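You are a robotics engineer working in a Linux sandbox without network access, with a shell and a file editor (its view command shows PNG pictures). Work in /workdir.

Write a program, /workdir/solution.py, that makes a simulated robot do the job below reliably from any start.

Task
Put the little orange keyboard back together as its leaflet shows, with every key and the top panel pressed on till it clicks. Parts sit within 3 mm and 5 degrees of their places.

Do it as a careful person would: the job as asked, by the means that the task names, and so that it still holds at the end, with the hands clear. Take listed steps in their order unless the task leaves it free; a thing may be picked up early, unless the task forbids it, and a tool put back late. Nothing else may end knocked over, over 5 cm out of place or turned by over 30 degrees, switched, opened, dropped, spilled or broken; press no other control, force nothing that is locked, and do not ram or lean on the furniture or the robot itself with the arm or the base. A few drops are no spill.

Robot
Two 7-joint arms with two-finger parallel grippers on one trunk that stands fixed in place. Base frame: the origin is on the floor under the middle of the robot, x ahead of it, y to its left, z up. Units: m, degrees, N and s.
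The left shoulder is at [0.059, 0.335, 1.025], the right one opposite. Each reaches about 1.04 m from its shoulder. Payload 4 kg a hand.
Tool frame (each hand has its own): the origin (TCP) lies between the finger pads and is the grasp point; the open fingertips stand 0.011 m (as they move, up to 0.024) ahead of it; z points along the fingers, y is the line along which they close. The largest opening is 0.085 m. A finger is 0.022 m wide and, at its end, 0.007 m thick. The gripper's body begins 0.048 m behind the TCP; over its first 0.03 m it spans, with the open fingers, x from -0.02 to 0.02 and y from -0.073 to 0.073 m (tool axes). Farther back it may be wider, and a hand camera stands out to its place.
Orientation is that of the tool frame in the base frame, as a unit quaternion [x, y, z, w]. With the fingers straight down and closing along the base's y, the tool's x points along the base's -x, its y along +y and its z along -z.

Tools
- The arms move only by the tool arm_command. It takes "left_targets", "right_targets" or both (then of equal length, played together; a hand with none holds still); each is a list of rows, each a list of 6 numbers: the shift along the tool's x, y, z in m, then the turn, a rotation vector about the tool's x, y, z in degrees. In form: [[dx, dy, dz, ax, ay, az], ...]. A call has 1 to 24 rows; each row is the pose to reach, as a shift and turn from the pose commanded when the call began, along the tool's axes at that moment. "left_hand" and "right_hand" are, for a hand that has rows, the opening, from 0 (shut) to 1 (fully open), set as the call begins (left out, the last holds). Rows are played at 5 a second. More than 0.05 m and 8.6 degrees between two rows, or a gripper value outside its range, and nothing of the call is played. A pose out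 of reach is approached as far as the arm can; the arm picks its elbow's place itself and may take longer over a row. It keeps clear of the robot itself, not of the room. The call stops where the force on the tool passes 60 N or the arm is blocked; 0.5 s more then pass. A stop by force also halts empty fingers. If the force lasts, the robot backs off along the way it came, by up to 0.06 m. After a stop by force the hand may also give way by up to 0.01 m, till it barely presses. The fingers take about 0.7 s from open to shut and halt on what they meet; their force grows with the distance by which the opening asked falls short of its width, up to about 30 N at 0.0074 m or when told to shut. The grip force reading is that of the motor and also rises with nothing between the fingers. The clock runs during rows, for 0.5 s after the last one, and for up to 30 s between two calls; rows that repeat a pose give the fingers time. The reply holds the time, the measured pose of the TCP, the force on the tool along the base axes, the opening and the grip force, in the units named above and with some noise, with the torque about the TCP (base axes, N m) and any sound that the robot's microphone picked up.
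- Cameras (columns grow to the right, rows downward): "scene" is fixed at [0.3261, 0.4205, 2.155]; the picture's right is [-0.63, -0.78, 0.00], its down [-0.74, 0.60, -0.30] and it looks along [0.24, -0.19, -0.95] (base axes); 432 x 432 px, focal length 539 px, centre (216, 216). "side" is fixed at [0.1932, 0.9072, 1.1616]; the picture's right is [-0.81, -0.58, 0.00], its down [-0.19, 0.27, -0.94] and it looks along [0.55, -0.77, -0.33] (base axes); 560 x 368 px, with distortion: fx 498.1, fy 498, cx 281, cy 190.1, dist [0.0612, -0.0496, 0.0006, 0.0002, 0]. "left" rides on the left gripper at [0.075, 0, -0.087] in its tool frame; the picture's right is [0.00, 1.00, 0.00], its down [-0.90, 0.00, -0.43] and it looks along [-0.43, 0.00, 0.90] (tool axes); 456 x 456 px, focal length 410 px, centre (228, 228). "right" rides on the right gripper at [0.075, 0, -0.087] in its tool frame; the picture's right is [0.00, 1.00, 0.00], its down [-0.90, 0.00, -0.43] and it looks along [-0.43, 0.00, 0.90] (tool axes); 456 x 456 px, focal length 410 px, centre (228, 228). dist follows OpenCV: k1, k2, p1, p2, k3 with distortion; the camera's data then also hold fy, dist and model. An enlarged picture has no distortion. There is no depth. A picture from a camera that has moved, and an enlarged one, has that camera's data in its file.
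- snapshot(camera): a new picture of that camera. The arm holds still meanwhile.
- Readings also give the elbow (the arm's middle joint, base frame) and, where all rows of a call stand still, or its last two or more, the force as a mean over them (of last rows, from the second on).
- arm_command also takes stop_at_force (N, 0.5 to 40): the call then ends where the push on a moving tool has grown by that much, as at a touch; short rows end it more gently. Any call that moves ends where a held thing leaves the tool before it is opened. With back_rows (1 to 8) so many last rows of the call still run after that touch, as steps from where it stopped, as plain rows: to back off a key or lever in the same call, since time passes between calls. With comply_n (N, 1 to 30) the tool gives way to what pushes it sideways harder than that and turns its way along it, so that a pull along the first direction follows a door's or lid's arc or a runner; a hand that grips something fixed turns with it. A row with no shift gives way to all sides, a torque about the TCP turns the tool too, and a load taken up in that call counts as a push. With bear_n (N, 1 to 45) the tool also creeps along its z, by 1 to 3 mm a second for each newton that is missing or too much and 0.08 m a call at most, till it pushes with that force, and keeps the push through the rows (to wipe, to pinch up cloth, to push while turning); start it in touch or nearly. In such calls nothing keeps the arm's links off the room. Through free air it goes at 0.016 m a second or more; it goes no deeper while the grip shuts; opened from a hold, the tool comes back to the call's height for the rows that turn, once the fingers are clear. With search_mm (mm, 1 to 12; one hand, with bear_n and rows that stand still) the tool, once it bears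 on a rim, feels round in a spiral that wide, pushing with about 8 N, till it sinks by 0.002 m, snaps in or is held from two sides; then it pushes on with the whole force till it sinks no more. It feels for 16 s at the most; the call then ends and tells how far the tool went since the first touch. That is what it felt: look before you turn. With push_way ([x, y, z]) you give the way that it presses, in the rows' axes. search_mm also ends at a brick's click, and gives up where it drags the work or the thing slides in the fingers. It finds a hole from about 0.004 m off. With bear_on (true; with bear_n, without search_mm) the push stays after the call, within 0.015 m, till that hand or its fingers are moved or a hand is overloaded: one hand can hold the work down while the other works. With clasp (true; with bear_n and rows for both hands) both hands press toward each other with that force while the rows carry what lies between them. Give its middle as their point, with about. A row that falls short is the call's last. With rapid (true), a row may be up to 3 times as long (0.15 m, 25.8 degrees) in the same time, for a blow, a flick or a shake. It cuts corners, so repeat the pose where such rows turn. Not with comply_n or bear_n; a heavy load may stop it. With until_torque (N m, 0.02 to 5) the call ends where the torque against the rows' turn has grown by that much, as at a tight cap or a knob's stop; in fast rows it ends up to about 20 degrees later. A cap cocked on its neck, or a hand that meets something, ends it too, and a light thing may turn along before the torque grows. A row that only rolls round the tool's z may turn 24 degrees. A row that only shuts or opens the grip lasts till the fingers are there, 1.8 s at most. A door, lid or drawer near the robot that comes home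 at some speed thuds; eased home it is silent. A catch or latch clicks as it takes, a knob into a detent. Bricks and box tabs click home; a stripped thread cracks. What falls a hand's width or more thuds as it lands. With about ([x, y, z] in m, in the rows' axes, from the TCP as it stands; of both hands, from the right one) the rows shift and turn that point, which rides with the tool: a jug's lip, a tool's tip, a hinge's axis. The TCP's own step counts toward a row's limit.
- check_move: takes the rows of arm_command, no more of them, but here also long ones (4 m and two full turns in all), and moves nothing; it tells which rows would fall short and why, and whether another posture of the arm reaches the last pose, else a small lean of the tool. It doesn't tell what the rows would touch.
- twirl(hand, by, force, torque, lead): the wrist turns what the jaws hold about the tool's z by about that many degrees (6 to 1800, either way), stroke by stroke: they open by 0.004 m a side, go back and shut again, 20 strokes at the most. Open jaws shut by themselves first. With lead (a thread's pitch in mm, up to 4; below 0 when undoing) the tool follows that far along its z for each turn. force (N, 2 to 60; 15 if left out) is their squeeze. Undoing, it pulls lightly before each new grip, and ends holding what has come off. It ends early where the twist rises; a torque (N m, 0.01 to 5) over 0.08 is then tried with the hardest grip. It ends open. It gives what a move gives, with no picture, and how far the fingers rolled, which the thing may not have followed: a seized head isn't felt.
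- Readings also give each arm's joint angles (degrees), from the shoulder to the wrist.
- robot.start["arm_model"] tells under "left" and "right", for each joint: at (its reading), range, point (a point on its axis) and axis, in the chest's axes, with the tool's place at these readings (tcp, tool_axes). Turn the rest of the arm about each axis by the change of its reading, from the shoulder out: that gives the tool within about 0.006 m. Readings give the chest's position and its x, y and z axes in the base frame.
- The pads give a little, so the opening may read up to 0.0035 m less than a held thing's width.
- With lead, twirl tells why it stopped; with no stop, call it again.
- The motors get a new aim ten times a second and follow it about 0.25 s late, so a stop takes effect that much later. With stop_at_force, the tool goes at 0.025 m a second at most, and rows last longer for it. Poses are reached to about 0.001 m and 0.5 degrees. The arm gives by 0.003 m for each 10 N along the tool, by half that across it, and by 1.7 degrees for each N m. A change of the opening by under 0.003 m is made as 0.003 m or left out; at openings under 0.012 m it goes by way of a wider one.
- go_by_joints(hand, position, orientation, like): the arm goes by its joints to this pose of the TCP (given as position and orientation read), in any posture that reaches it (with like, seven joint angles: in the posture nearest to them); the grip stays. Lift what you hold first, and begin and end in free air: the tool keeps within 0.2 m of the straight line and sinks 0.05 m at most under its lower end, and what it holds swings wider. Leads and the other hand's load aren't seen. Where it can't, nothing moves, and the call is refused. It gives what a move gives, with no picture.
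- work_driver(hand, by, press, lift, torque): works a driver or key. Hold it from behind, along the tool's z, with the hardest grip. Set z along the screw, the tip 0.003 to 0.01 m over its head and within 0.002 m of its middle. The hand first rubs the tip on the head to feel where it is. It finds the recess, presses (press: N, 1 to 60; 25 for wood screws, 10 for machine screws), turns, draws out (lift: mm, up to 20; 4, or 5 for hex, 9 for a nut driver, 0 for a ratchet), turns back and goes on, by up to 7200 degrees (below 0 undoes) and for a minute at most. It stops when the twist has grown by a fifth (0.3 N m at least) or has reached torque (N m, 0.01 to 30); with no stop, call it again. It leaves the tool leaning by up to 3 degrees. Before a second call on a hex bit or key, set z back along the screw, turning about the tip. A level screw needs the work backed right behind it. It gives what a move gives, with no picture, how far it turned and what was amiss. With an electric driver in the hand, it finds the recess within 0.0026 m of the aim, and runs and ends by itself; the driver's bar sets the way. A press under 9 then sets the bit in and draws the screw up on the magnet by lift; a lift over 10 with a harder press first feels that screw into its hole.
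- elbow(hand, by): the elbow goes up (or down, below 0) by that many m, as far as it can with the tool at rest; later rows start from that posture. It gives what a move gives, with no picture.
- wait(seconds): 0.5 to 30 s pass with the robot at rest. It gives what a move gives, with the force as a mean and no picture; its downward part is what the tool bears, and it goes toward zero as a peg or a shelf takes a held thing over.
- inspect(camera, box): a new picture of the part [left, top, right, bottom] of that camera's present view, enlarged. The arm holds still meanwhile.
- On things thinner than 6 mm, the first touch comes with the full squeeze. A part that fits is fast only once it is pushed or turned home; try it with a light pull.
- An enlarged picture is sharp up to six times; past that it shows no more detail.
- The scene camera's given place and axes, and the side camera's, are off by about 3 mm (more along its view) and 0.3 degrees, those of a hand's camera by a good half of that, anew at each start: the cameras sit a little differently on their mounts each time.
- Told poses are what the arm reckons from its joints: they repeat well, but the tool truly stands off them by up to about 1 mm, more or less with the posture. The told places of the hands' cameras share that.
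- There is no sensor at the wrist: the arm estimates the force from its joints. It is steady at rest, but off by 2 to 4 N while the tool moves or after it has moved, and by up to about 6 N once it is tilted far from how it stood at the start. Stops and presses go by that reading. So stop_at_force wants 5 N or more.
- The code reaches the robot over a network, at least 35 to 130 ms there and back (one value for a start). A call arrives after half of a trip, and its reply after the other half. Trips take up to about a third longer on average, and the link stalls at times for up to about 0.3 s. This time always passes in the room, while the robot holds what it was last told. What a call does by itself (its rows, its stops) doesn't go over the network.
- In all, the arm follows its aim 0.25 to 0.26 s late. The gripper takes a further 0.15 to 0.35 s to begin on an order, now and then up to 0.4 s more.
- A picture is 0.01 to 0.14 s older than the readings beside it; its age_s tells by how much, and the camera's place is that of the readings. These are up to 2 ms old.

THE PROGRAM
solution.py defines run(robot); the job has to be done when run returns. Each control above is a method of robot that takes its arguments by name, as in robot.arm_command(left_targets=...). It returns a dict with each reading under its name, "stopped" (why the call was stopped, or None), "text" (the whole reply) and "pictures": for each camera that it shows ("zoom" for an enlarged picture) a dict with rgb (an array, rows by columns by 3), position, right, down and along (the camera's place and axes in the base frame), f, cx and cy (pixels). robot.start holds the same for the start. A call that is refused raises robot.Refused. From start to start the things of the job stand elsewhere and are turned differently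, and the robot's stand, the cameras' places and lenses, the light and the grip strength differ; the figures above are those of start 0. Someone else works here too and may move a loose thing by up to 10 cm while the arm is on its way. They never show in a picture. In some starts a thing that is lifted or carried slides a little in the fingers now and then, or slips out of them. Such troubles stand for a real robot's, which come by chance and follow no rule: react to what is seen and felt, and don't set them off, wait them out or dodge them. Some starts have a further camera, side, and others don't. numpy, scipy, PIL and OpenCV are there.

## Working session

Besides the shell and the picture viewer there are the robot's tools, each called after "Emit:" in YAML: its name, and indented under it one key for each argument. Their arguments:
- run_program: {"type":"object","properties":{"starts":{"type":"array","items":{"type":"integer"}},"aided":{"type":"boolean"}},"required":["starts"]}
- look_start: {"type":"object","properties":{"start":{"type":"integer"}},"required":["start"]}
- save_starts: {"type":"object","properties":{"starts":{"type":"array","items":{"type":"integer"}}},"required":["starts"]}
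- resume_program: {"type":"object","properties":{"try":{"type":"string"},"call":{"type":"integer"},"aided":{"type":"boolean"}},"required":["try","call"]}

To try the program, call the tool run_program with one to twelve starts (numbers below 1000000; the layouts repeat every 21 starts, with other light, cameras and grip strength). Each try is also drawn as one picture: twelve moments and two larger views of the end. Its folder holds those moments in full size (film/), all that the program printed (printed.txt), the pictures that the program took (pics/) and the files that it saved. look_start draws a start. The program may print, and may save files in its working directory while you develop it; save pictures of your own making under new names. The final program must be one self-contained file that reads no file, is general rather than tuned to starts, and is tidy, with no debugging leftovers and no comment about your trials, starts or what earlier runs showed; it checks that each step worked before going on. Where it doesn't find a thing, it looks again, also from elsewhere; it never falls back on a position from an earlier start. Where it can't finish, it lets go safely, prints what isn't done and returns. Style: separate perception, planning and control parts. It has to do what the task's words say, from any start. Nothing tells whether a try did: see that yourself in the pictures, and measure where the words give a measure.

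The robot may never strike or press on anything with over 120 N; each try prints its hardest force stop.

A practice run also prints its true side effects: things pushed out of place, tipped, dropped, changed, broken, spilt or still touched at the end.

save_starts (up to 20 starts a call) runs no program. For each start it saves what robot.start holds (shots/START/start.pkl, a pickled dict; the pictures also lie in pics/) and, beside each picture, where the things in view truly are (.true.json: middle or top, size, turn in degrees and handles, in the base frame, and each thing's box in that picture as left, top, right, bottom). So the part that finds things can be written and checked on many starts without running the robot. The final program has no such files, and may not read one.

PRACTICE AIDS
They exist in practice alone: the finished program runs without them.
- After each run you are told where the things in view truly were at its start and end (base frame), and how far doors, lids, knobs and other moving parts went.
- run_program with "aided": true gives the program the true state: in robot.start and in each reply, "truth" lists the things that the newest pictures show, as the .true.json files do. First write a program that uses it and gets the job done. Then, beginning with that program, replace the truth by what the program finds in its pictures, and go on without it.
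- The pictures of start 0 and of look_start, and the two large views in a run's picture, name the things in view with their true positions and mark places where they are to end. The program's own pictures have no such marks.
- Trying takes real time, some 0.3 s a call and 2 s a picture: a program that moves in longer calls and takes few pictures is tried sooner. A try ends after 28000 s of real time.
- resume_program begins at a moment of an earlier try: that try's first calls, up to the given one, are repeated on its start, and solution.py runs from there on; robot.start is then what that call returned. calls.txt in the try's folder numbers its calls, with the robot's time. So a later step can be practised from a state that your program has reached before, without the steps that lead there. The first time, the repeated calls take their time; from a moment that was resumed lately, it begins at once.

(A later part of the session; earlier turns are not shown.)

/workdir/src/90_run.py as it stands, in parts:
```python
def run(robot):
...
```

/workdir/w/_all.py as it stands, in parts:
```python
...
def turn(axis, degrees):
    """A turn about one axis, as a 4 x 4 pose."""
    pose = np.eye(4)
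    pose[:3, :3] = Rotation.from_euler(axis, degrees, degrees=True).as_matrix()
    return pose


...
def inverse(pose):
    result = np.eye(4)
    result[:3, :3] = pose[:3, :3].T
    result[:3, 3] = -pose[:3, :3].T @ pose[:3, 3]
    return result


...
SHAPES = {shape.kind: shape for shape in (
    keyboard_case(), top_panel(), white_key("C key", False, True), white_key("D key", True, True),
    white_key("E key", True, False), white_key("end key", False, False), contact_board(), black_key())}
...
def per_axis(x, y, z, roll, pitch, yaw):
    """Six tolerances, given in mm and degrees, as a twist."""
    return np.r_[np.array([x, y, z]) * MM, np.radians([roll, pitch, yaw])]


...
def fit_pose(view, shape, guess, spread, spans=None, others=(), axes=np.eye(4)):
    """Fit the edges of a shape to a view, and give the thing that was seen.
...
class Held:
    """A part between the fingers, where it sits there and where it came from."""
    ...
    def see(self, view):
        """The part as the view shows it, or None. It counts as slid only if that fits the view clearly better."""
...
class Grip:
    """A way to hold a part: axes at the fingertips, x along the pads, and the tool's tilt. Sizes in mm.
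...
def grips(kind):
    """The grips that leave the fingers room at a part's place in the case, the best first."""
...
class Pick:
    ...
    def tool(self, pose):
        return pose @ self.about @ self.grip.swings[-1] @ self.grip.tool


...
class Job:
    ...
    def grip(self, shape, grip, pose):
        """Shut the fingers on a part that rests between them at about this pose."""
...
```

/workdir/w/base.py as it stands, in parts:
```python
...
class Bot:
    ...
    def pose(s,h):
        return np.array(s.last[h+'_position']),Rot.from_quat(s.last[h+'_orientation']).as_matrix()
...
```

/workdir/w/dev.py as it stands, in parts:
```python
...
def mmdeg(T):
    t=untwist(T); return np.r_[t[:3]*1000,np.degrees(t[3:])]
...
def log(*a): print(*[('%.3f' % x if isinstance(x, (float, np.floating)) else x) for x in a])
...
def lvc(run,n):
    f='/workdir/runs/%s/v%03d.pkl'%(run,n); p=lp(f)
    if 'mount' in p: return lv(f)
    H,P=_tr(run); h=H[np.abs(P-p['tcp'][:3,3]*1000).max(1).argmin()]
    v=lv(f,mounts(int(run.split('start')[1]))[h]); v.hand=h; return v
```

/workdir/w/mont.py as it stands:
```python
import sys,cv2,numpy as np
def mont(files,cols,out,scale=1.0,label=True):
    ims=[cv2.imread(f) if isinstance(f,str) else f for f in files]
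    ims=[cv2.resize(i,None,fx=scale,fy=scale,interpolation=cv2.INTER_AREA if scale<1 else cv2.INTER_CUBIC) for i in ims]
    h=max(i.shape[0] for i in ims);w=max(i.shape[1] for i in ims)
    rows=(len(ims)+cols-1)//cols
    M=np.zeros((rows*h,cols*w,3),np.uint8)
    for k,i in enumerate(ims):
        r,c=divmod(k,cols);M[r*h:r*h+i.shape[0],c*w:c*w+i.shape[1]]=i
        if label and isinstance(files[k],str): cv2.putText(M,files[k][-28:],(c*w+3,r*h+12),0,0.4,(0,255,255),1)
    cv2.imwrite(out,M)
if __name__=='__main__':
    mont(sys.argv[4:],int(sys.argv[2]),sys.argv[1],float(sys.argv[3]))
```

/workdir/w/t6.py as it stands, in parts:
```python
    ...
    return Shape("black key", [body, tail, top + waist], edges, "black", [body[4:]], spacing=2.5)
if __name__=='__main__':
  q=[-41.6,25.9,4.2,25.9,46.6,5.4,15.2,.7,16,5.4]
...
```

View /workdir/w/a.png

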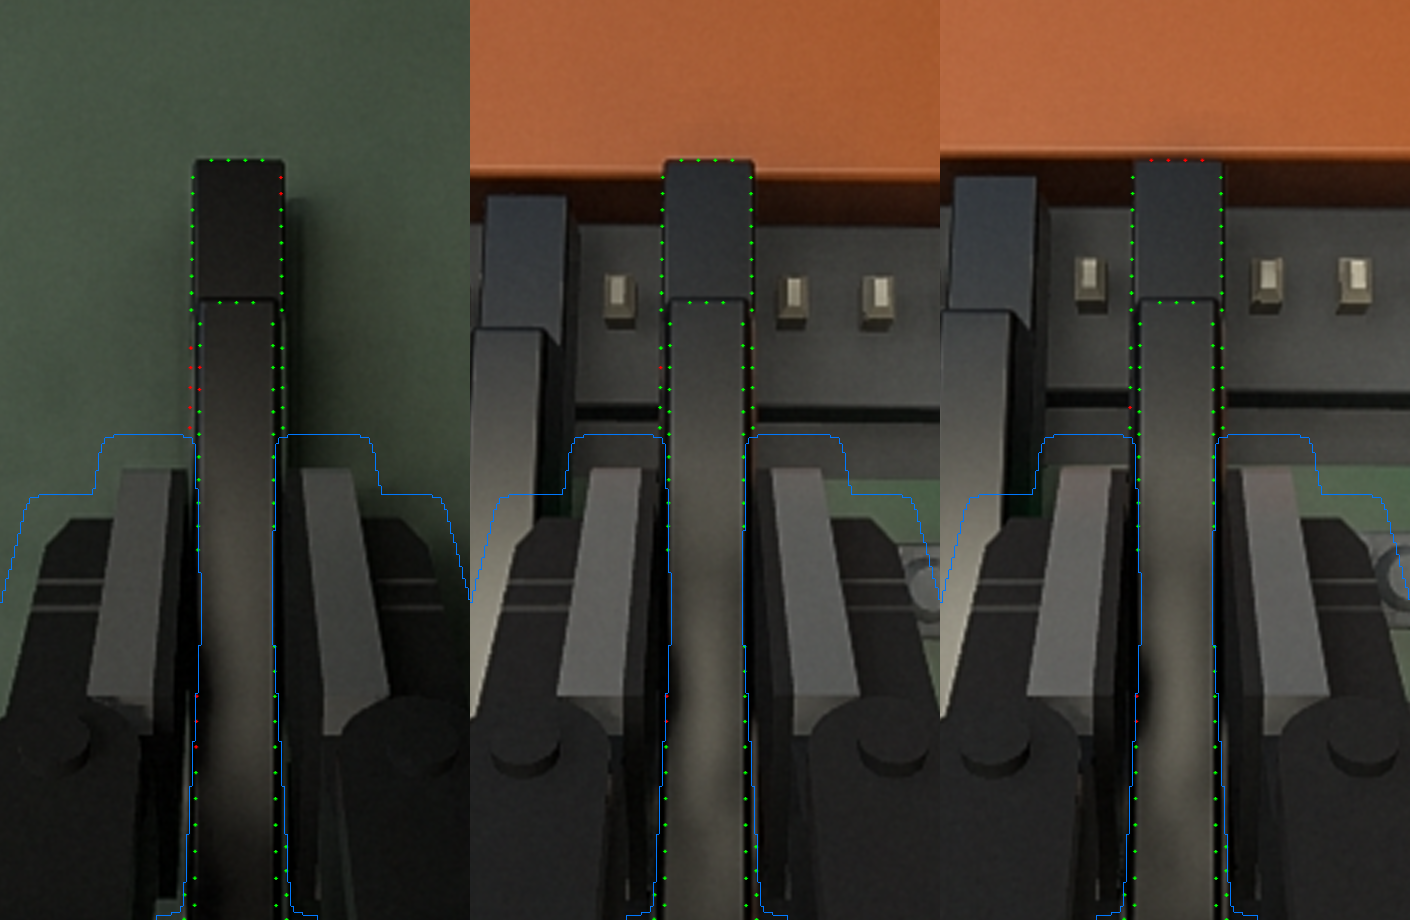

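```bash
cd /workdir/w; cat > t18.py <<'E'
from dev import *
import dev
dev.log=lambda *a:None
import multiprocessing as mp
def one(run):
    out=[]; h=None
    for l in open('/workdir/runs/%s/log.txt'%run):
        if l.startswith('take'):
            kind=l[5:l.index(' [')]; ax=[float(x) for x in re.findall(r'\[([^\]]*)\]',l)[1].split()]
        elif l.startswith('   gripped'):
            v=lvc(run,int(l.split()[1])); tilt=round(np.degrees(np.arccos(-v.tool[2,2])))
            gs=[g for g in grips(kind) if np.allclose(g.axes[:3,3]*1000,ax,atol=.1)] or [Grip(ax,0,tilt,11,0)]
            g=min(gs,key=lambda g:abs(g.tool[2,2]-v.tool[2,2])); h=Held(v,SHAPES[kind],g,0.7398) if kind in SHAPES else None
        elif l.startswith('   held') and h:
            n=int(l.split()[1]); v=lvc(run,n); guess,axes=v.tool@h.in_hand,h.grip.axes
            s=fit_pose(v,h.shape,guess,per_axis(0.3, 0.5, 0.05, 0.05, 0.03, 0.3),axes=axes)
            if s.support<0.96:
                F=[fit_pose(v,h.shape,guess@axes@turn('y',p)@inverse(axes),a,b,axes=axes) for p,a,b in h.SLIDES[:3]]
                if max(f.support for f in F)>s.support+0.03: out.append('%s %3d %-9s ref %.2f fix %.2f  '%(run[4:],n,kind,h.support,s.support)+'  '.join('%.2f %s'%(f.support,mmdeg(inverse(guess@axes)@f.pose@axes)[[0,2,4]].round(1)) for f in F))
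            h.see(v)
    return out
if __name__=='__main__':
    with mp.Pool(4) as p:
        for o in p.map(one,sys.argv[1:]): print('\n'.join(o))
E
python3 t18.py 025_start2 025_start5 025_start11 025_start14 | cut -c1-150
```

```text
start2  19 black key ref 1.00 fix 0.92  0.91 [-0. -0.  0.]  1.00 [-0.1 -0.  -1.3]  0.93 [ 0.2 -1.  -2. ]
start2  26 black key ref 0.88 fix 0.95  0.99 [-0.1  0.2  0. ]  0.96 [0.  0.  0.1]  0.99 [-0.2  1.   0.7]
start2  27 black key ref 0.88 fix 0.95  0.98 [-0.1  0.2  0. ]  0.93 [0.  0.  0.1]  0.98 [-0.1  0.9  0.7]
start2  28 black key ref 0.88 fix 0.87  1.00 [-0.   0.8 -0. ]  0.92 [ 0.1 -0.  -0.8]  0.94 [ 0.   0.2 -0.6]
start2  56 black key ref 0.99 fix 0.92  1.00 [ 0.1  1.5 -0. ]  1.00 [ 0.1  0.  -1.2]  0.99 [ 0.   0.3 -1. ]
start5  30 black key ref 0.99 fix 0.81  0.97 [-0.8 -4.2  0. ]  0.98 [-0.4 -0.   3.7]  0.99 [-0.4 -1.8  2.5]
start5  31 black key ref 0.99 fix 0.96  0.97 [ 0.  -0.2 -0. ]  0.96 [0.4 0.  0.8]  0.99 [0.4 1.8 2. ]
start5  32 black key ref 0.99 fix 0.95  1.00 [ 0.4 -0.7  0. ]  0.99 [0.5 0.  0.9]  0.99 [0.4 0.9 1.5]
start5  33 black key ref 0.99 fix 0.85  0.95 [-0.   1.6 -0. ]  0.93 [ 0.   0.  -1.4]  0.93 [ 0.   0.9 -0.7]
start5  48 black key ref 0.98 fix 0.88  0.93 [-0.8 -4.5  0. ]  0.99 [-0.3 -0.   4.2]  0.98 [-0.4 -0.2  4.1]
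start5  51 black key ref 0.98 fix 0.92  0.95 [ 0.1  1.1 -0. ]  0.98 [ 0.2  0.  -0.8]  0.99 [ 0.3 -0.6 -1.2]
start5  60 black key ref 1.00 fix 0.90  0.98 [ 0.1  0.9 -0. ]  0.98 [ 0.1  0.  -0.9]  0.98 [ 0.1  0.2 -0.6]
start5  77 C key     ref 1.00 fix 0.86  0.98 [ 0.4  1.7 -0. ]  1.00 [-0.   0.   1.9]  1.00 [0.2 2.6 3.4]
start5  78 C key     ref 1.00 fix 0.75  0.86 [-0.3 -1.5  0. ]  0.91 [-0.3  0.   2.9]  0.91 [-0.1  1.5  3.7]
start5  79 C key     ref 1.00 fix 0.86  0.91 [-1.9 -2.7  0. ]  1.00 [-0.1  0.   2.5]  0.91 [0.1 1.6 3.4]
start5  89 D key     ref 1.00 fix 0.93  0.90 [-0.   0.9  0. ]  0.97 [ 0.1  0.1 -4.5]  1.00 [-0.   1.1  0.6]
start5 158 panel     ref 0.95 fix 0.37  0.71 [-0.2 -5.4  0. ]  0.97 [-0.9 -0.2  4.8]  1.00 [-0.8 -2.   4. ]
start5 160 panel     ref 0.95 fix 0.92  1.00 [ 0.5 -1.3 -0. ]  0.97 [ 0.  -0.2  0.4]  0.94 [ 0.3 -1.5 -0.3]
start5 163 panel     ref 0.95 fix 0.95  0.99 [ 1.  -1.5  0. ]  0.96 [ 0.6 -0.2  0.6]  0.99 [ 0.5 -1.6 -0.2]
start5 164 panel     ref 0.95 fix 0.81  0.99 [ 1.2 -1.8  0.1]  0.98 [ 0.7 -0.2  0.8]  0.94 [ 0.6 -1.5  0.1]
start11 105 D key     ref 1.00 fix 0.95  1.00 [ 0.  -0.1 -0. ]  1.00 [-0. -0. -0.]  0.97 [ 0.  -0.7 -1.7]
start11 123 E key     ref 1.00 fix 0.92  0.96 [-0.1  0.2  0. ]  0.97 [ 0.   0.  -1.5]  1.00 [-0.   1.   0.5]
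start11 124 E key     ref 1.00 fix 0.86  0.91 [-1.9 -0.6  0. ]  0.99 [-0.   0.   1.5]  0.99 [-0.   0.5  1.7]
start14  36 black key ref 0.93 fix 0.85  0.84 [-0.1  0.2  0. ]  0.85 [-0.1  0.  -0. ]  0.98 [-0.   1.2  0.9]
start14  46 black key ref 0.91 fix 0.81  0.79 [-0.   0.1  0. ]  0.82 [0.1 0.  0.3]  0.99 [0.1 0.5 0.7]
```

```bash
cd /workdir && wc -l src/*.py && cat src/00_head.py src/10_shapes.py src/20_fit.py
```

```text
   94 src/00_head.py
  214 src/10_shapes.py
  200 src/20_fit.py
  150 src/30_detect.py
  175 src/35_bench.py
  313 src/40_plan.py
  174 src/50_control.py
  425 src/60_job.py
   15 src/90_run.py
 1760 total
"""Put the little keyboard together in the order of its leaflet.

The parts are found and measured with the hand cameras by fitting edge models to the pictures.
Each one is set on its pegs while the camera sees both part and case, and is then pressed home.

Parts of this file: geometry, the shapes of the things, perception, planning, control, the job.
Lengths are in metres and angles in degrees, except where a name or a comment says mm.
"""
import copy
import functools
import itertools

import cv2
import numpy as np
from scipy.optimize import least_squares
from scipy.spatial import ConvexHull
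from scipy.spatial.transform import Rotation

MM = 0.001
WORK_MIDDLE = np.array([0.75, 0.08])     # about the middle of the table in front of the robot
USUAL_TABLE_HEIGHTS = (0.74, 0.72, 0.76, 0.70, 0.78, 0.68, 0.80)


# ======================================================================================
# Geometry
# ======================================================================================

def turn(axis, degrees):
    """A turn about one axis, as a 4 x 4 pose."""
    pose = np.eye(4)
    pose[:3, :3] = Rotation.from_euler(axis, degrees, degrees=True).as_matrix()
    return pose


def shift(x=0.0, y=0.0, z=0.0):
    pose = np.eye(4)
    pose[:3, 3] = x, y, z
    return pose


def twist(step):
    """The pose for a shift and a rotation vector in radians."""
    pose = shift(*step[:3])
    pose[:3, :3] = Rotation.from_rotvec(step[3:]).as_matrix()
    return pose


def untwist(pose):
    return np.r_[pose[:3, 3], Rotation.from_matrix(pose[:3, :3]).as_rotvec()]


def inverse(pose):
    result = np.eye(4)
    result[:3, :3] = pose[:3, :3].T
    result[:3, 3] = -pose[:3, :3].T @ pose[:3, 3]
    return result


def apply(pose, points):
    return np.asarray(points, float) @ pose[:3, :3].T + pose[:3, 3]


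def flat(x, y, z, yaw):
    return shift(x, y, z) @ turn("z", yaw)


def yaw_of(pose):
    return float(np.degrees(np.arctan2(pose[1, 0], pose[0, 0])))


def grounded(pose, z):
    """The pose of a thing that rests on a level."""
    return flat(pose[0, 3], pose[1, 3], z, yaw_of(pose))


def raised(pose, by):
    return shift(0, 0, by) @ pose


def wrap(degrees):
    return (degrees + 180.0) % 360.0 - 180.0


def apart(one, other):
    """The distance and the angle between two poses."""
    step = untwist(inverse(one) @ other)
    return np.linalg.norm(step[:3]), np.degrees(np.linalg.norm(step[3:]))


def blend(start, end, share):
    """The pose a share of the way from start to end."""
    return start @ twist(untwist(inverse(start) @ end) * share)



# ======================================================================================
# The shapes of the things, in mm. Own axes: x to the keyboard's back, y to its left, z up,
# with the origin under the middle.
# ======================================================================================

def rectangle(x0, x1, y0, y1, z):
    return [(x0, y0, z), (x1, y0, z), (x1, y1, z), (x0, y1, z)]


def block(x0, x1, y0, y1, z0, z1):
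    return rectangle(x0, x1, y0, y1, z0) + rectangle(x0, x1, y0, y1, z1)


def circle(x, y, z, radius, corners=8):
    angles = np.arange(corners) * 2 * np.pi / corners
    reach = radius * (1 + 1 / np.cos(np.pi / corners)) / 2
    return [(x + reach * np.cos(a), y + reach * np.sin(a), z) for a in angles]


def loop(points):
    return list(zip(points, points[1:] + points[:1]))


class Shape:
    """Convex solids, which hide what is behind them, and the edges that show in a picture.

    patches are the outlines of what shows from above in the thing's own colour.
    """

    def __init__(self, kind, solids, edges, colour, patches, spacing):
        self.kind, self.colour = kind, colour
        self.patches = [np.array(patch, float) * MM for patch in patches]
        self.solids = [np.array(solid, float) * MM for solid in solids]
        self.faces = [np.unique(ConvexHull(solid).equations.round(7), axis=0) for solid in self.solids]
        points, tangents, numbers = [], [], []
        for number, (start, end) in enumerate(np.array(edges, float).reshape(-1, 2, 3)):
            length = np.linalg.norm(end - start)
            count = max(1, int(round(length / spacing)), min(4, int(length / 2.5)))
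            margin = min(1.2 / length, 0.25)
            for share in margin + (np.arange(count) + 0.5) / count * (1 - 2 * margin):
                points.append((start + share * (end - start)) * MM)
                tangents.append((end - start) / length)
                numbers.append(number)
        self.points, self.tangents, self.numbers = np.array(points), np.array(tangents), np.array(numbers)

    @property
    def low(self):
        return np.vstack(self.solids).min(0)

    @property
    def high(self):
        return np.vstack(self.solids).max(0)

    def corners(self, pose):
        return apply(pose, block(*np.stack([self.low, self.high], axis=1).ravel()))

    def moved(self, pose):
        shape = copy.copy(self)
        shape.solids = [apply(pose, solid) for solid in self.solids]
        shape.patches = [apply(pose, patch) for patch in self.patches]
        shape.faces = [faces @ inverse(pose) for faces in self.faces]
        shape.points, shape.tangents = apply(pose, self.points), self.tangents @ pose[:3, :3].T
        return shape

    def joined(self, part):
        shape = copy.copy(self)
        shape.solids, shape.faces = self.solids + part.solids, self.faces + part.faces
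        shape.points, shape.tangents = np.vstack([self.points, part.points]), np.vstack([self.tangents, part.tangents])
        shape.numbers = np.r_[self.numbers, part.numbers + self.numbers.max() + 1]
        return shape


KEY_PITCH = 23.6
WHITE_Y = [(3.5 - n) * KEY_PITCH for n in range(8)]
BLACK_Y = [(3.0 - n) * KEY_PITCH for n in (0, 1, 3, 4, 5)]
BED_Z = 20.0        # the keys sit on this level of the case
PEG_Z = 29.5        # the tops of their pegs
DECK_Z = 37.0       # the top panel sits on this level


def white_key(kind, left_notch, right_notch):
    half, narrow, shoulder = 11.1, 5.2, -25.0
    left, right = (narrow if left_notch else half), (-narrow if right_notch else -half)
    plan = [(-70, -half)] + [(shoulder, -half), (shoulder, right)] * right_notch + [(70, right), (70, left)]
    plan += [(shoulder, left), (shoulder, half)] * left_notch + [(-70, half)]
    top = [(x, y, 16) for x, y in plan]
    solids = [block(-70, shoulder, -half, half, 0, 16), block(-70, 70, right, left, 0, 16)]
    return Shape(kind, solids, loop(top), "white", [top], spacing=2.0)


def black_key():
    top, waist = rectangle(-40.9, 25, -3.95, 3.95, 26.2), rectangle(-46.3, 25, -5.35, 5.35, 15.8)
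    body, tail = block(-46.3, 46.3, -5.35, 5.35, 0.7, 15.8), rectangle(25, 46.3, -5.35, 5.35, 15.8)
    edges = loop(top) + loop(tail)[:3] + loop(body[:4]) + loop(waist)[:1] + loop(waist)[2:]
    return Shape("black key", [body, top + waist], edges, "black", [body[4:]], spacing=2.5)


def toppled_key(side):
    """A black key that lies on its right side (1) or on its left (-1)."""
    profile = [(-46.3, 0.7, 5.35), (46.3, 0.7, 5.35), (46.3, 15.8, 5.35), (25, 15.8, 5.35),
               (25, 26.2, 3.95), (-40.9, 26.2, 3.95), (-46.3, 15.8, 5.35)]
    upper, lower = ([(x, side * (13.45 - z), 5.35 + way * half) for x, z, half in profile] for way in (1, -1))
    solids = [upper[:3] + upper[6:] + lower[:3] + lower[6:], upper[3:] + lower[3:]]
    shape = Shape("toppled key", solids, loop(upper) + loop(lower) + [(upper[3], upper[6])], "black", [upper], 2.5)
    shape.upright = shift(0, side * 13.45 * MM, 5.35 * MM) @ turn("x", 90 * side)      # the key's proper axes
    return shape


def contact_board():
    """Its x runs along it; it is the same from both ends."""
    domes = [circle(x, 0, 6.6, 4.55) + circle(x, 0, 10.5, 3.1) for x in np.arange(-6, 7) * 13.73]
    plate, strip = block(-92.3, 92.3, -16, 16, 0, 1.5), block(-90.2, 90.2, -6.5, 6.5, 0, 6.6)
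    edges = loop(plate[4:]) + loop(strip[4:])
    for side in (-1, 1):
        edges += loop(circle(70.2 * side, 11.3 * side, 1.5, 2.6))
    for dome in domes:
        edges += loop(dome[8:])
    return Shape("board", [plate, strip] + domes, edges, "grey", [strip[4:]], spacing=4.0)


def top_panel():
    buttons = [block(-3.9, 15.9, y - 10.7, y + 10.7, 16.5, 18) for y in (-23.2, -51.2, -79.2)]
    body = block(-27.8, 27.8, -110, 110, 1.3, 16.5)
    edges = loop(body[4:]) + loop(body[:4])
    for button in buttons:
        edges += loop(button[4:])
    return Shape("panel", [body] + buttons, edges, "orange", [body[4:]], spacing=4.0)


def keyboard_case():
    inner, outer, kink = 96.5, 110.0, 35.0
    solids = [block(-92.5, 92.5, -outer, outer, 0, 9), block(56.5, 92.5, -inner, inner, 0, DECK_Z),
              block(29.5, 56.5, -inner, inner, 0, BED_Z), block(-82.5, -19, -inner, inner, 0, BED_Z),
              block(-92.5, -87.5, -inner, inner, 0, BED_Z)]
    across = [(92.5, DECK_Z), (56.5, DECK_Z), (56.5, BED_Z), (29.5, BED_Z), (29.5, 9), (-19, BED_Z),
              (-72, BED_Z), (-80.5, BED_Z), (-92.5, BED_Z), (-92.5, 0)]
    edges = [((x, -inner, z), (x, inner, z)) for x, z in across]
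    profile = [(-92.5, 23), (kink, DECK_Z), (92.5, DECK_Z)]
    for side in (-1, 1):
        walls = (side * inner, side * outer)
        solids.append([(x, y, z) for x, z in profile + [(92.5, 0), (-92.5, 0)] for y in walls])
        for y in walls:
            line = [(x, y, z) for x, z in profile]
            edges += zip(line, line[1:])
        edges += [((x0, walls[0], BED_Z), (x1, walls[0], BED_Z)) for x0, x1 in ((-82.5, -19), (29.5, 56.5))]
        post = circle(74.5, side * 80, DECK_Z, 4) + circle(74.5, side * 80, 47, 2.65)
        solids.append(post)
        edges += loop(post[:8]) + loop(post[8:])
    pegs = [(-63.5, y) for y in WHITE_Y] + [(-26.5, y) for y in BLACK_Y] + [(43.5, y) for y in WHITE_Y + BLACK_Y]
    for x, y in pegs:
        tip = rectangle(x - 2, x + 2, y - 0.8, y + 0.8, PEG_Z)
        solids.append(block(x - 3, x + 3, y - 2, y + 2, BED_Z, 26.5) + tip)
        edges += loop(tip) + loop(rectangle(x - 3, x + 3, y - 2, y + 2, 26.5))
    frame = [rectangle(56.5, 92.5, -outer, outer, 32), rectangle(-92.5, -87, -outer, outer, 32)]
    frame += [rectangle(-92.5, 92.5, side * inner, side * outer, 32) for side in (-1, 1)]
    return Shape("case", solids, edges, "orange", frame, spacing=5.0)


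SHAPES = {shape.kind: shape for shape in (
    keyboard_case(), top_panel(), white_key("C key", False, True), white_key("D key", True, True),
    white_key("E key", True, False), white_key("end key", False, False), contact_board(), black_key())}
TOPPLED_KEYS = [toppled_key(1), toppled_key(-1)]
WHITE_KEYS = ("C key", "D key", "E key", "end key")


def white_places(*numbers):
    return [flat(-15.5 * MM, WHITE_Y[n] * MM, BED_Z * MM, 0) for n in numbers]


# The steps of the leaflet: a kind of part, and its places in the case.
LEAFLET = [
    ("board", [flat(5.2 * MM, 0, 9 * MM, 90)]),
    ("black key", [flat(8 * MM, y * MM, BED_Z * MM, 0) for y in BLACK_Y]),
    ("C key", white_places(0, 3)),
    ("D key", white_places(1, 4, 5)),
    ("E key", white_places(2, 6)),
    ("end key", white_places(7)),
    ("panel", [flat(64.5 * MM, 0, DECK_Z * MM, 0)]),
]

PAD_HALF = 0.011        # half a finger's width
PAD_THICK = 0.007
WIDEST = 0.085
WRIST_BACK = 0.3095     # from the TCP back to the wrist
CAMERA_MOUNT = shift(0.075, 0, -0.087) @ turn("y", -25.42) @ turn("z", 90)


def fingertip(opening):
    """How far the fingertips stand ahead of the TCP; they swing on links."""
    return np.sqrt(0.057 ** 2 - ((opening - 0.011) / 2) ** 2) - 0.0328


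def finger_solids(opening):
    """The fingers and their links in the tool frame, as the corners of convex solids."""
    tip, inner = fingertip(opening), opening / 2
    one = [block(-PAD_HALF, PAD_HALF, inner, inner + PAD_THICK, tip - 0.038, tip),
           block(-0.008, 0.008, inner + 0.006, inner + 0.014, tip - 0.045, tip - 0.0065),
           rectangle(-0.014, 0.014, inner + 0.002, inner + 0.042, tip - 0.042)
           + rectangle(-0.02, 0.02, 0.008, 0.07, -0.06)]
    return [np.array(solid) * (1, side, 1) for solid in one for side in (-1, 1)]


def finger_pads(opening):
    """The edges of the two pads that a hand's camera sees, in the tool frame."""
    tip, inner, half = fingertip(opening) / MM, opening / MM / 2, 10.9
    solids, edges = [], []
    for side in (-1, 1):
        face, seam, back = side * (inner + 0.05), side * (inner + 1.55), side * (inner + 6.67)
        solids.append(block(-9, 9, face + side, back - side, tip - 30, tip - 6))
        edges += [((x, y, tip - 6), (x, y, tip - 33)) for x, y in ((half, seam), (half, back), (-half, face))]
        edges += [((half, seam, z), (half, back, z)) for z in (tip - 3.4, tip - 37.45)]
        edges.append(((8, face, tip), (-8, face, tip)))
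    return Shape("pads", solids, edges, "grey", [], spacing=2.0)

# ======================================================================================
# Perception
# ======================================================================================

class View:
    """A picture of a hand camera, with the camera's pose and the pixels that the fingers hide."""

    def __init__(self, picture, tool, mount, opening):
        self.tool, self.pose, self.opening = tool, tool @ mount, opening
        self.rgb = picture["rgb"].astype(np.float32)
        self.f = float(picture["f"])
        self.centre = np.array([picture["cx"], picture["cy"]]) - 0.5
        if picture.get("dist") is not None:
            lens = np.array([[self.f, 0, self.centre[0]], [0, picture["fy"], self.centre[1]], [0, 0, 1]])
            square = lens.copy()
            square[1, 1] = self.f
            self.rgb = cv2.undistort(self.rgb, lens, np.array(picture["dist"], float), None, square)
        self.smooth = cv2.GaussianBlur(self.rgb, (0, 0), 0.6)
        hidden = np.zeros(self.rgb.shape[:2], np.uint8)
        for solid in finger_solids(opening):
            pixels = self.project(apply(tool, solid))
            cv2.fillConvexPoly(hidden, cv2.convexHull(pixels.round().astype(np.int32)), 1)
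        margin = 2 * int(self.f * 0.01) + 1
        self.free = 1 - cv2.dilate(hidden, cv2.getStructuringElement(cv2.MORPH_ELLIPSE, (margin, margin)))

    def project(self, points):
        local = apply(inverse(self.pose), points)
        return self.centre + self.f * local[..., :2] / np.maximum(local[..., 2:], 1e-3)

    def on_level(self, pixels, z):
        """Where the rays through these pixels meet a level plane."""
        slopes = (np.asarray(pixels, float) - self.centre) / self.f
        rays = np.concatenate([slopes, np.ones_like(slopes[..., :1])], axis=-1) @ self.pose[:3, :3].T
        return self.pose[:3, 3] + rays * (z - self.pose[2, 3]) / np.minimum(rays[..., 2:], -1e-3)

    def shows(self, pixels, border=3):
        height, width = self.free.shape
        x, y = np.moveaxis(np.round(pixels).astype(int), -1, 0)
        inside = (x >= border) & (y >= border) & (x < width - border) & (y < height - border)
        return inside & (self.free[y.clip(0, height - 1), x.clip(0, width - 1)] > 0)


def sample(image, pixels):
    pixels = pixels.astype(np.float32)
    return cv2.remap(image, pixels[..., 0], pixels[..., 1], cv2.INTER_LINEAR, borderMode=cv2.BORDER_REPLICATE)


def hidden_by(points, eye, bodies):
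    """Which of the points lie behind one of the bodies, given as (shape, pose), seen from the eye."""
    hidden = np.zeros(len(points), bool)
    for shape, pose in bodies:
        ends, start = apply(inverse(pose), points), apply(inverse(pose), eye)
        for faces in shape.faces:
            at_eye = faces[:, :3] @ start + faces[:, 3] + 0.1 * MM
            at_end = ends @ faces[:, :3].T + faces[:, 3] + 0.1 * MM
            share = at_eye / np.where(at_eye == at_end, 1e-12, at_eye - at_end)
            enters = np.where((at_eye > 0) & (at_end <= 0), share, 0).max(1)
            leaves = np.where((at_eye <= 0) & (at_end > 0), share, 1).min(1)
            hidden |= (enters < leaves) & ~((at_eye > 0) & (at_end > 0)).any(1)
    return hidden


class EdgeModel:
    """Points on the edges of a shape, as far as a view shows them; others are bodies that may hide them."""

    STEP = 0.5      # pixels between the samples across an edge

    def __init__(self, view, shape, pose, others=()):
        self.view = view
        keep = view.shows(view.project(apply(pose, shape.points)))
        self.share_in_view = keep.mean()
        keep[keep] = ~hidden_by(apply(pose, shape.points[keep]), view.pose[:3, 3], [(shape, pose), *others])
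        self.points, self.tangents, self.numbers = shape.points[keep], shape.tangents[keep], shape.numbers[keep]

    def lay(self, pose):
        """The points' pixels, the edges' directions there, and how a twist moves them crosswise."""
        view = self.view
        pixels = view.project(apply(pose, self.points))
        along = view.project(apply(pose, self.points + 1e-4 * self.tangents)) - pixels
        along /= np.linalg.norm(along, axis=1, keepdims=True) + 1e-12
        across = np.stack([-along[:, 1], along[:, 0]], axis=1)
        to_camera = inverse(view.pose) @ pose
        local = apply(to_camera, self.points)
        slope = np.column_stack([across, -(across * local[:, :2]).sum(1) / local[:, 2]]) * view.f / local[:, 2:]
        slope = slope @ to_camera[:3, :3]
        return pixels, along, across, np.hstack([slope, np.cross(self.points, slope)])

    def contrast(self, pixels, along, across, reach):
        """The colour change per pixel, relative to the brightness, on a line across each point."""
        offsets = np.arange(-reach - self.STEP, reach + 1.5 * self.STEP, self.STEP)
        line = pixels[:, None] + offsets[None, :, None] * across[:, None]
        colours = sum(sample(self.view.smooth, line + side * along[:, None]) for side in (-1.5, 0, 1.5)) / 3
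        change = np.linalg.norm(colours[:, 2:] - colours[:, :-2], axis=2) / (2 * self.STEP)
        brightness = cv2.GaussianBlur(colours[:, 1:-1].mean(2), (49, 1), 8)
        return change / (brightness + 60), offsets[1:-1]

    def search(self, pose, spans, most=4):
        """The best distinct poses on a grid of twists; spans gives the half range of each of the six."""
        pixels, along, across, slopes = self.lay(pose)
        effect = np.sqrt((slopes ** 2).max(0)) * spans
        counts = np.ceil(effect / 1.5)
        while np.prod(2 * counts + 1) > 30000:
            counts = np.ceil(counts * 0.85 - 0.01)
        grid = np.array(list(itertools.product(*(np.linspace(-s, s, 2 * int(c) + 1) for s, c in zip(spans, counts)))))
        reach, cell = int(min(effect.sum(), 80)) + 2, max((effect / np.maximum(counts, 1)).max(), 1.5)
        contrast, _ = self.contrast(pixels, along, across, reach)
        strength = cv2.GaussianBlur((contrast / (contrast + 0.08)).astype(np.float32), (0, 1), cell)
        weights = np.bincount(self.numbers)[self.numbers] ** -0.3
        scores = np.zeros(len(grid))
        for row, slope, weight in zip(strength, slopes, weights):
            scores += weight * row[((grid @ slope + reach) / self.STEP).round().astype(int).clip(0, len(row) - 1)]
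        poses, enough = [], 0.8 * scores.max()
        while len(poses) < most and scores.max() >= enough:
            best = grid[scores.argmax()]
            poses.append(pose @ twist(best))
            moments = slopes.T @ (slopes * weights[:, None]) / weights.sum()
            scores[(((grid - best) @ moments) * (grid - best)).sum(1) < (1.5 * cell) ** 2] = -1
        return poses

    def measure(self, pose, reach):
        """How far from each point the picture's edge lies, how clear it is, and the slopes of that."""
        pixels, along, across, slopes = self.lay(pose)
        contrast, offsets = self.contrast(pixels, along, across, reach + 1)
        middle = contrast[:, 1:-1]
        peaks = (middle >= contrast[:, :-2]) & (middle > contrast[:, 2:])
        best = (peaks * np.sqrt(middle) * np.exp(-0.5 * (offsets[1:-1] / reach) ** 2)).argmax(1)
        rows = np.arange(len(best))
        before, top, after = (contrast[rows, best + n] for n in range(3))
        fine = 0.5 * (after - before) / np.maximum(2 * top - before - after, 1e-6)
        clear = peaks[rows, best] * np.clip((top - 0.02) / 0.06, 0, 1)
        return offsets[best + 1] + self.STEP * fine.clip(-1, 1), clear, slopes


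class Thing:
    """A shape at a pose, with the share of its visible edges that the picture bore out."""

    def __init__(self, shape, pose, support=0.0, share_in_view=0.0):
        self.shape, self.kind, self.pose = shape, shape.kind, pose
        self.support, self.share_in_view = support, share_in_view

    def covers(self, point):
        local = apply(inverse(self.pose), point)[:2]
        return bool(np.all((local > self.shape.low[:2]) & (local < self.shape.high[:2])))


def per_axis(x, y, z, roll, pitch, yaw):
    """Six tolerances, given in mm and degrees, as a twist."""
    return np.r_[np.array([x, y, z]) * MM, np.radians([roll, pitch, yaw])]


def refine(view, shape, pose, guess, spread, others):
    """Draw a shape's edges onto those of the picture, starting from a pose, held lightly to the guess."""
    model = EdgeModel(view, shape, pose, others)
    if len(model.points) < 12:
        return Thing(shape, pose)
    stiffness = np.diag(1 / spread ** 2)
    per_mm = MM * view.f / np.linalg.norm(pose[:3, 3] - view.pose[:3, 3])
    widest, narrowest = max(3.0, 1.3 * per_mm), max(1.2, 0.5 * per_mm)
    for reach in np.geomspace(widest, narrowest, 6).tolist() + [narrowest]:
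        offsets, clear, slopes = model.measure(pose, reach)
        weights = clear / (1 + (offsets / (0.4 * reach)) ** 2) / 1.2 ** 2
        normal = slopes.T @ (slopes * weights[:, None]) + stiffness
        pull = slopes.T @ (weights * offsets) - stiffness @ untwist(inverse(guess) @ pose)
        pose = pose @ twist(np.linalg.solve(normal, pull))
    offsets, clear, _ = model.measure(pose, 1.25 * narrowest)
    weights = np.bincount(model.numbers)[model.numbers] ** -0.6
    support = np.average(np.minimum(2 * clear, 1) * (np.abs(offsets) < narrowest), weights=weights)
    return Thing(shape, pose, support, model.share_in_view)


def fit_pose(view, shape, guess, spread, spans=None, others=(), axes=np.eye(4)):
    """Fit the edges of a shape to a view, and give the thing that was seen.

    spread tells how far the pose is likely to be from the guess and spans how far to search,
    both along the axes, which are given in the thing's own; others are bodies that may hide it.
    """
    about_axes, guess = shape.moved(inverse(axes)), guess @ axes
    starts = [guess]
    if spans is not None:
        model = EdgeModel(view, about_axes, guess, others)
        starts = model.search(guess, spans) if len(model.points) >= 12 else starts
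    fits = [refine(view, about_axes, start, guess, spread, others) for start in starts]
    best = fits[np.argmax([fit.support - 0.01 * rank for rank, fit in enumerate(fits)])]
    return Thing(shape, best.pose @ inverse(axes), best.support, best.share_in_view)


def told_mount(picture, tool):
    """Where a camera sits on its hand, by the robot's own account."""
    camera = shift(*picture["position"])
    camera[:3, :3] = Rotation.from_matrix(np.transpose([picture["right"], picture["down"], picture["along"]])).as_matrix()
    return inverse(tool) @ camera


def true_mount(picture, tool, opening):
    """Where a camera sits on its hand, judged by where the open finger pads show in a picture; or None."""
    view = View(picture, tool, told_mount(picture, tool), opening)
    view.free[:] = 1
    pads = fit_pose(view, finger_pads(opening), tool, per_axis(5, 5, 5, 0.02, 0.02, 0.02), per_axis(7, 6, 10, 0, 0, 0))
    return inverse(pads.pose) @ view.pose if pads.support > 0.8 else None
```

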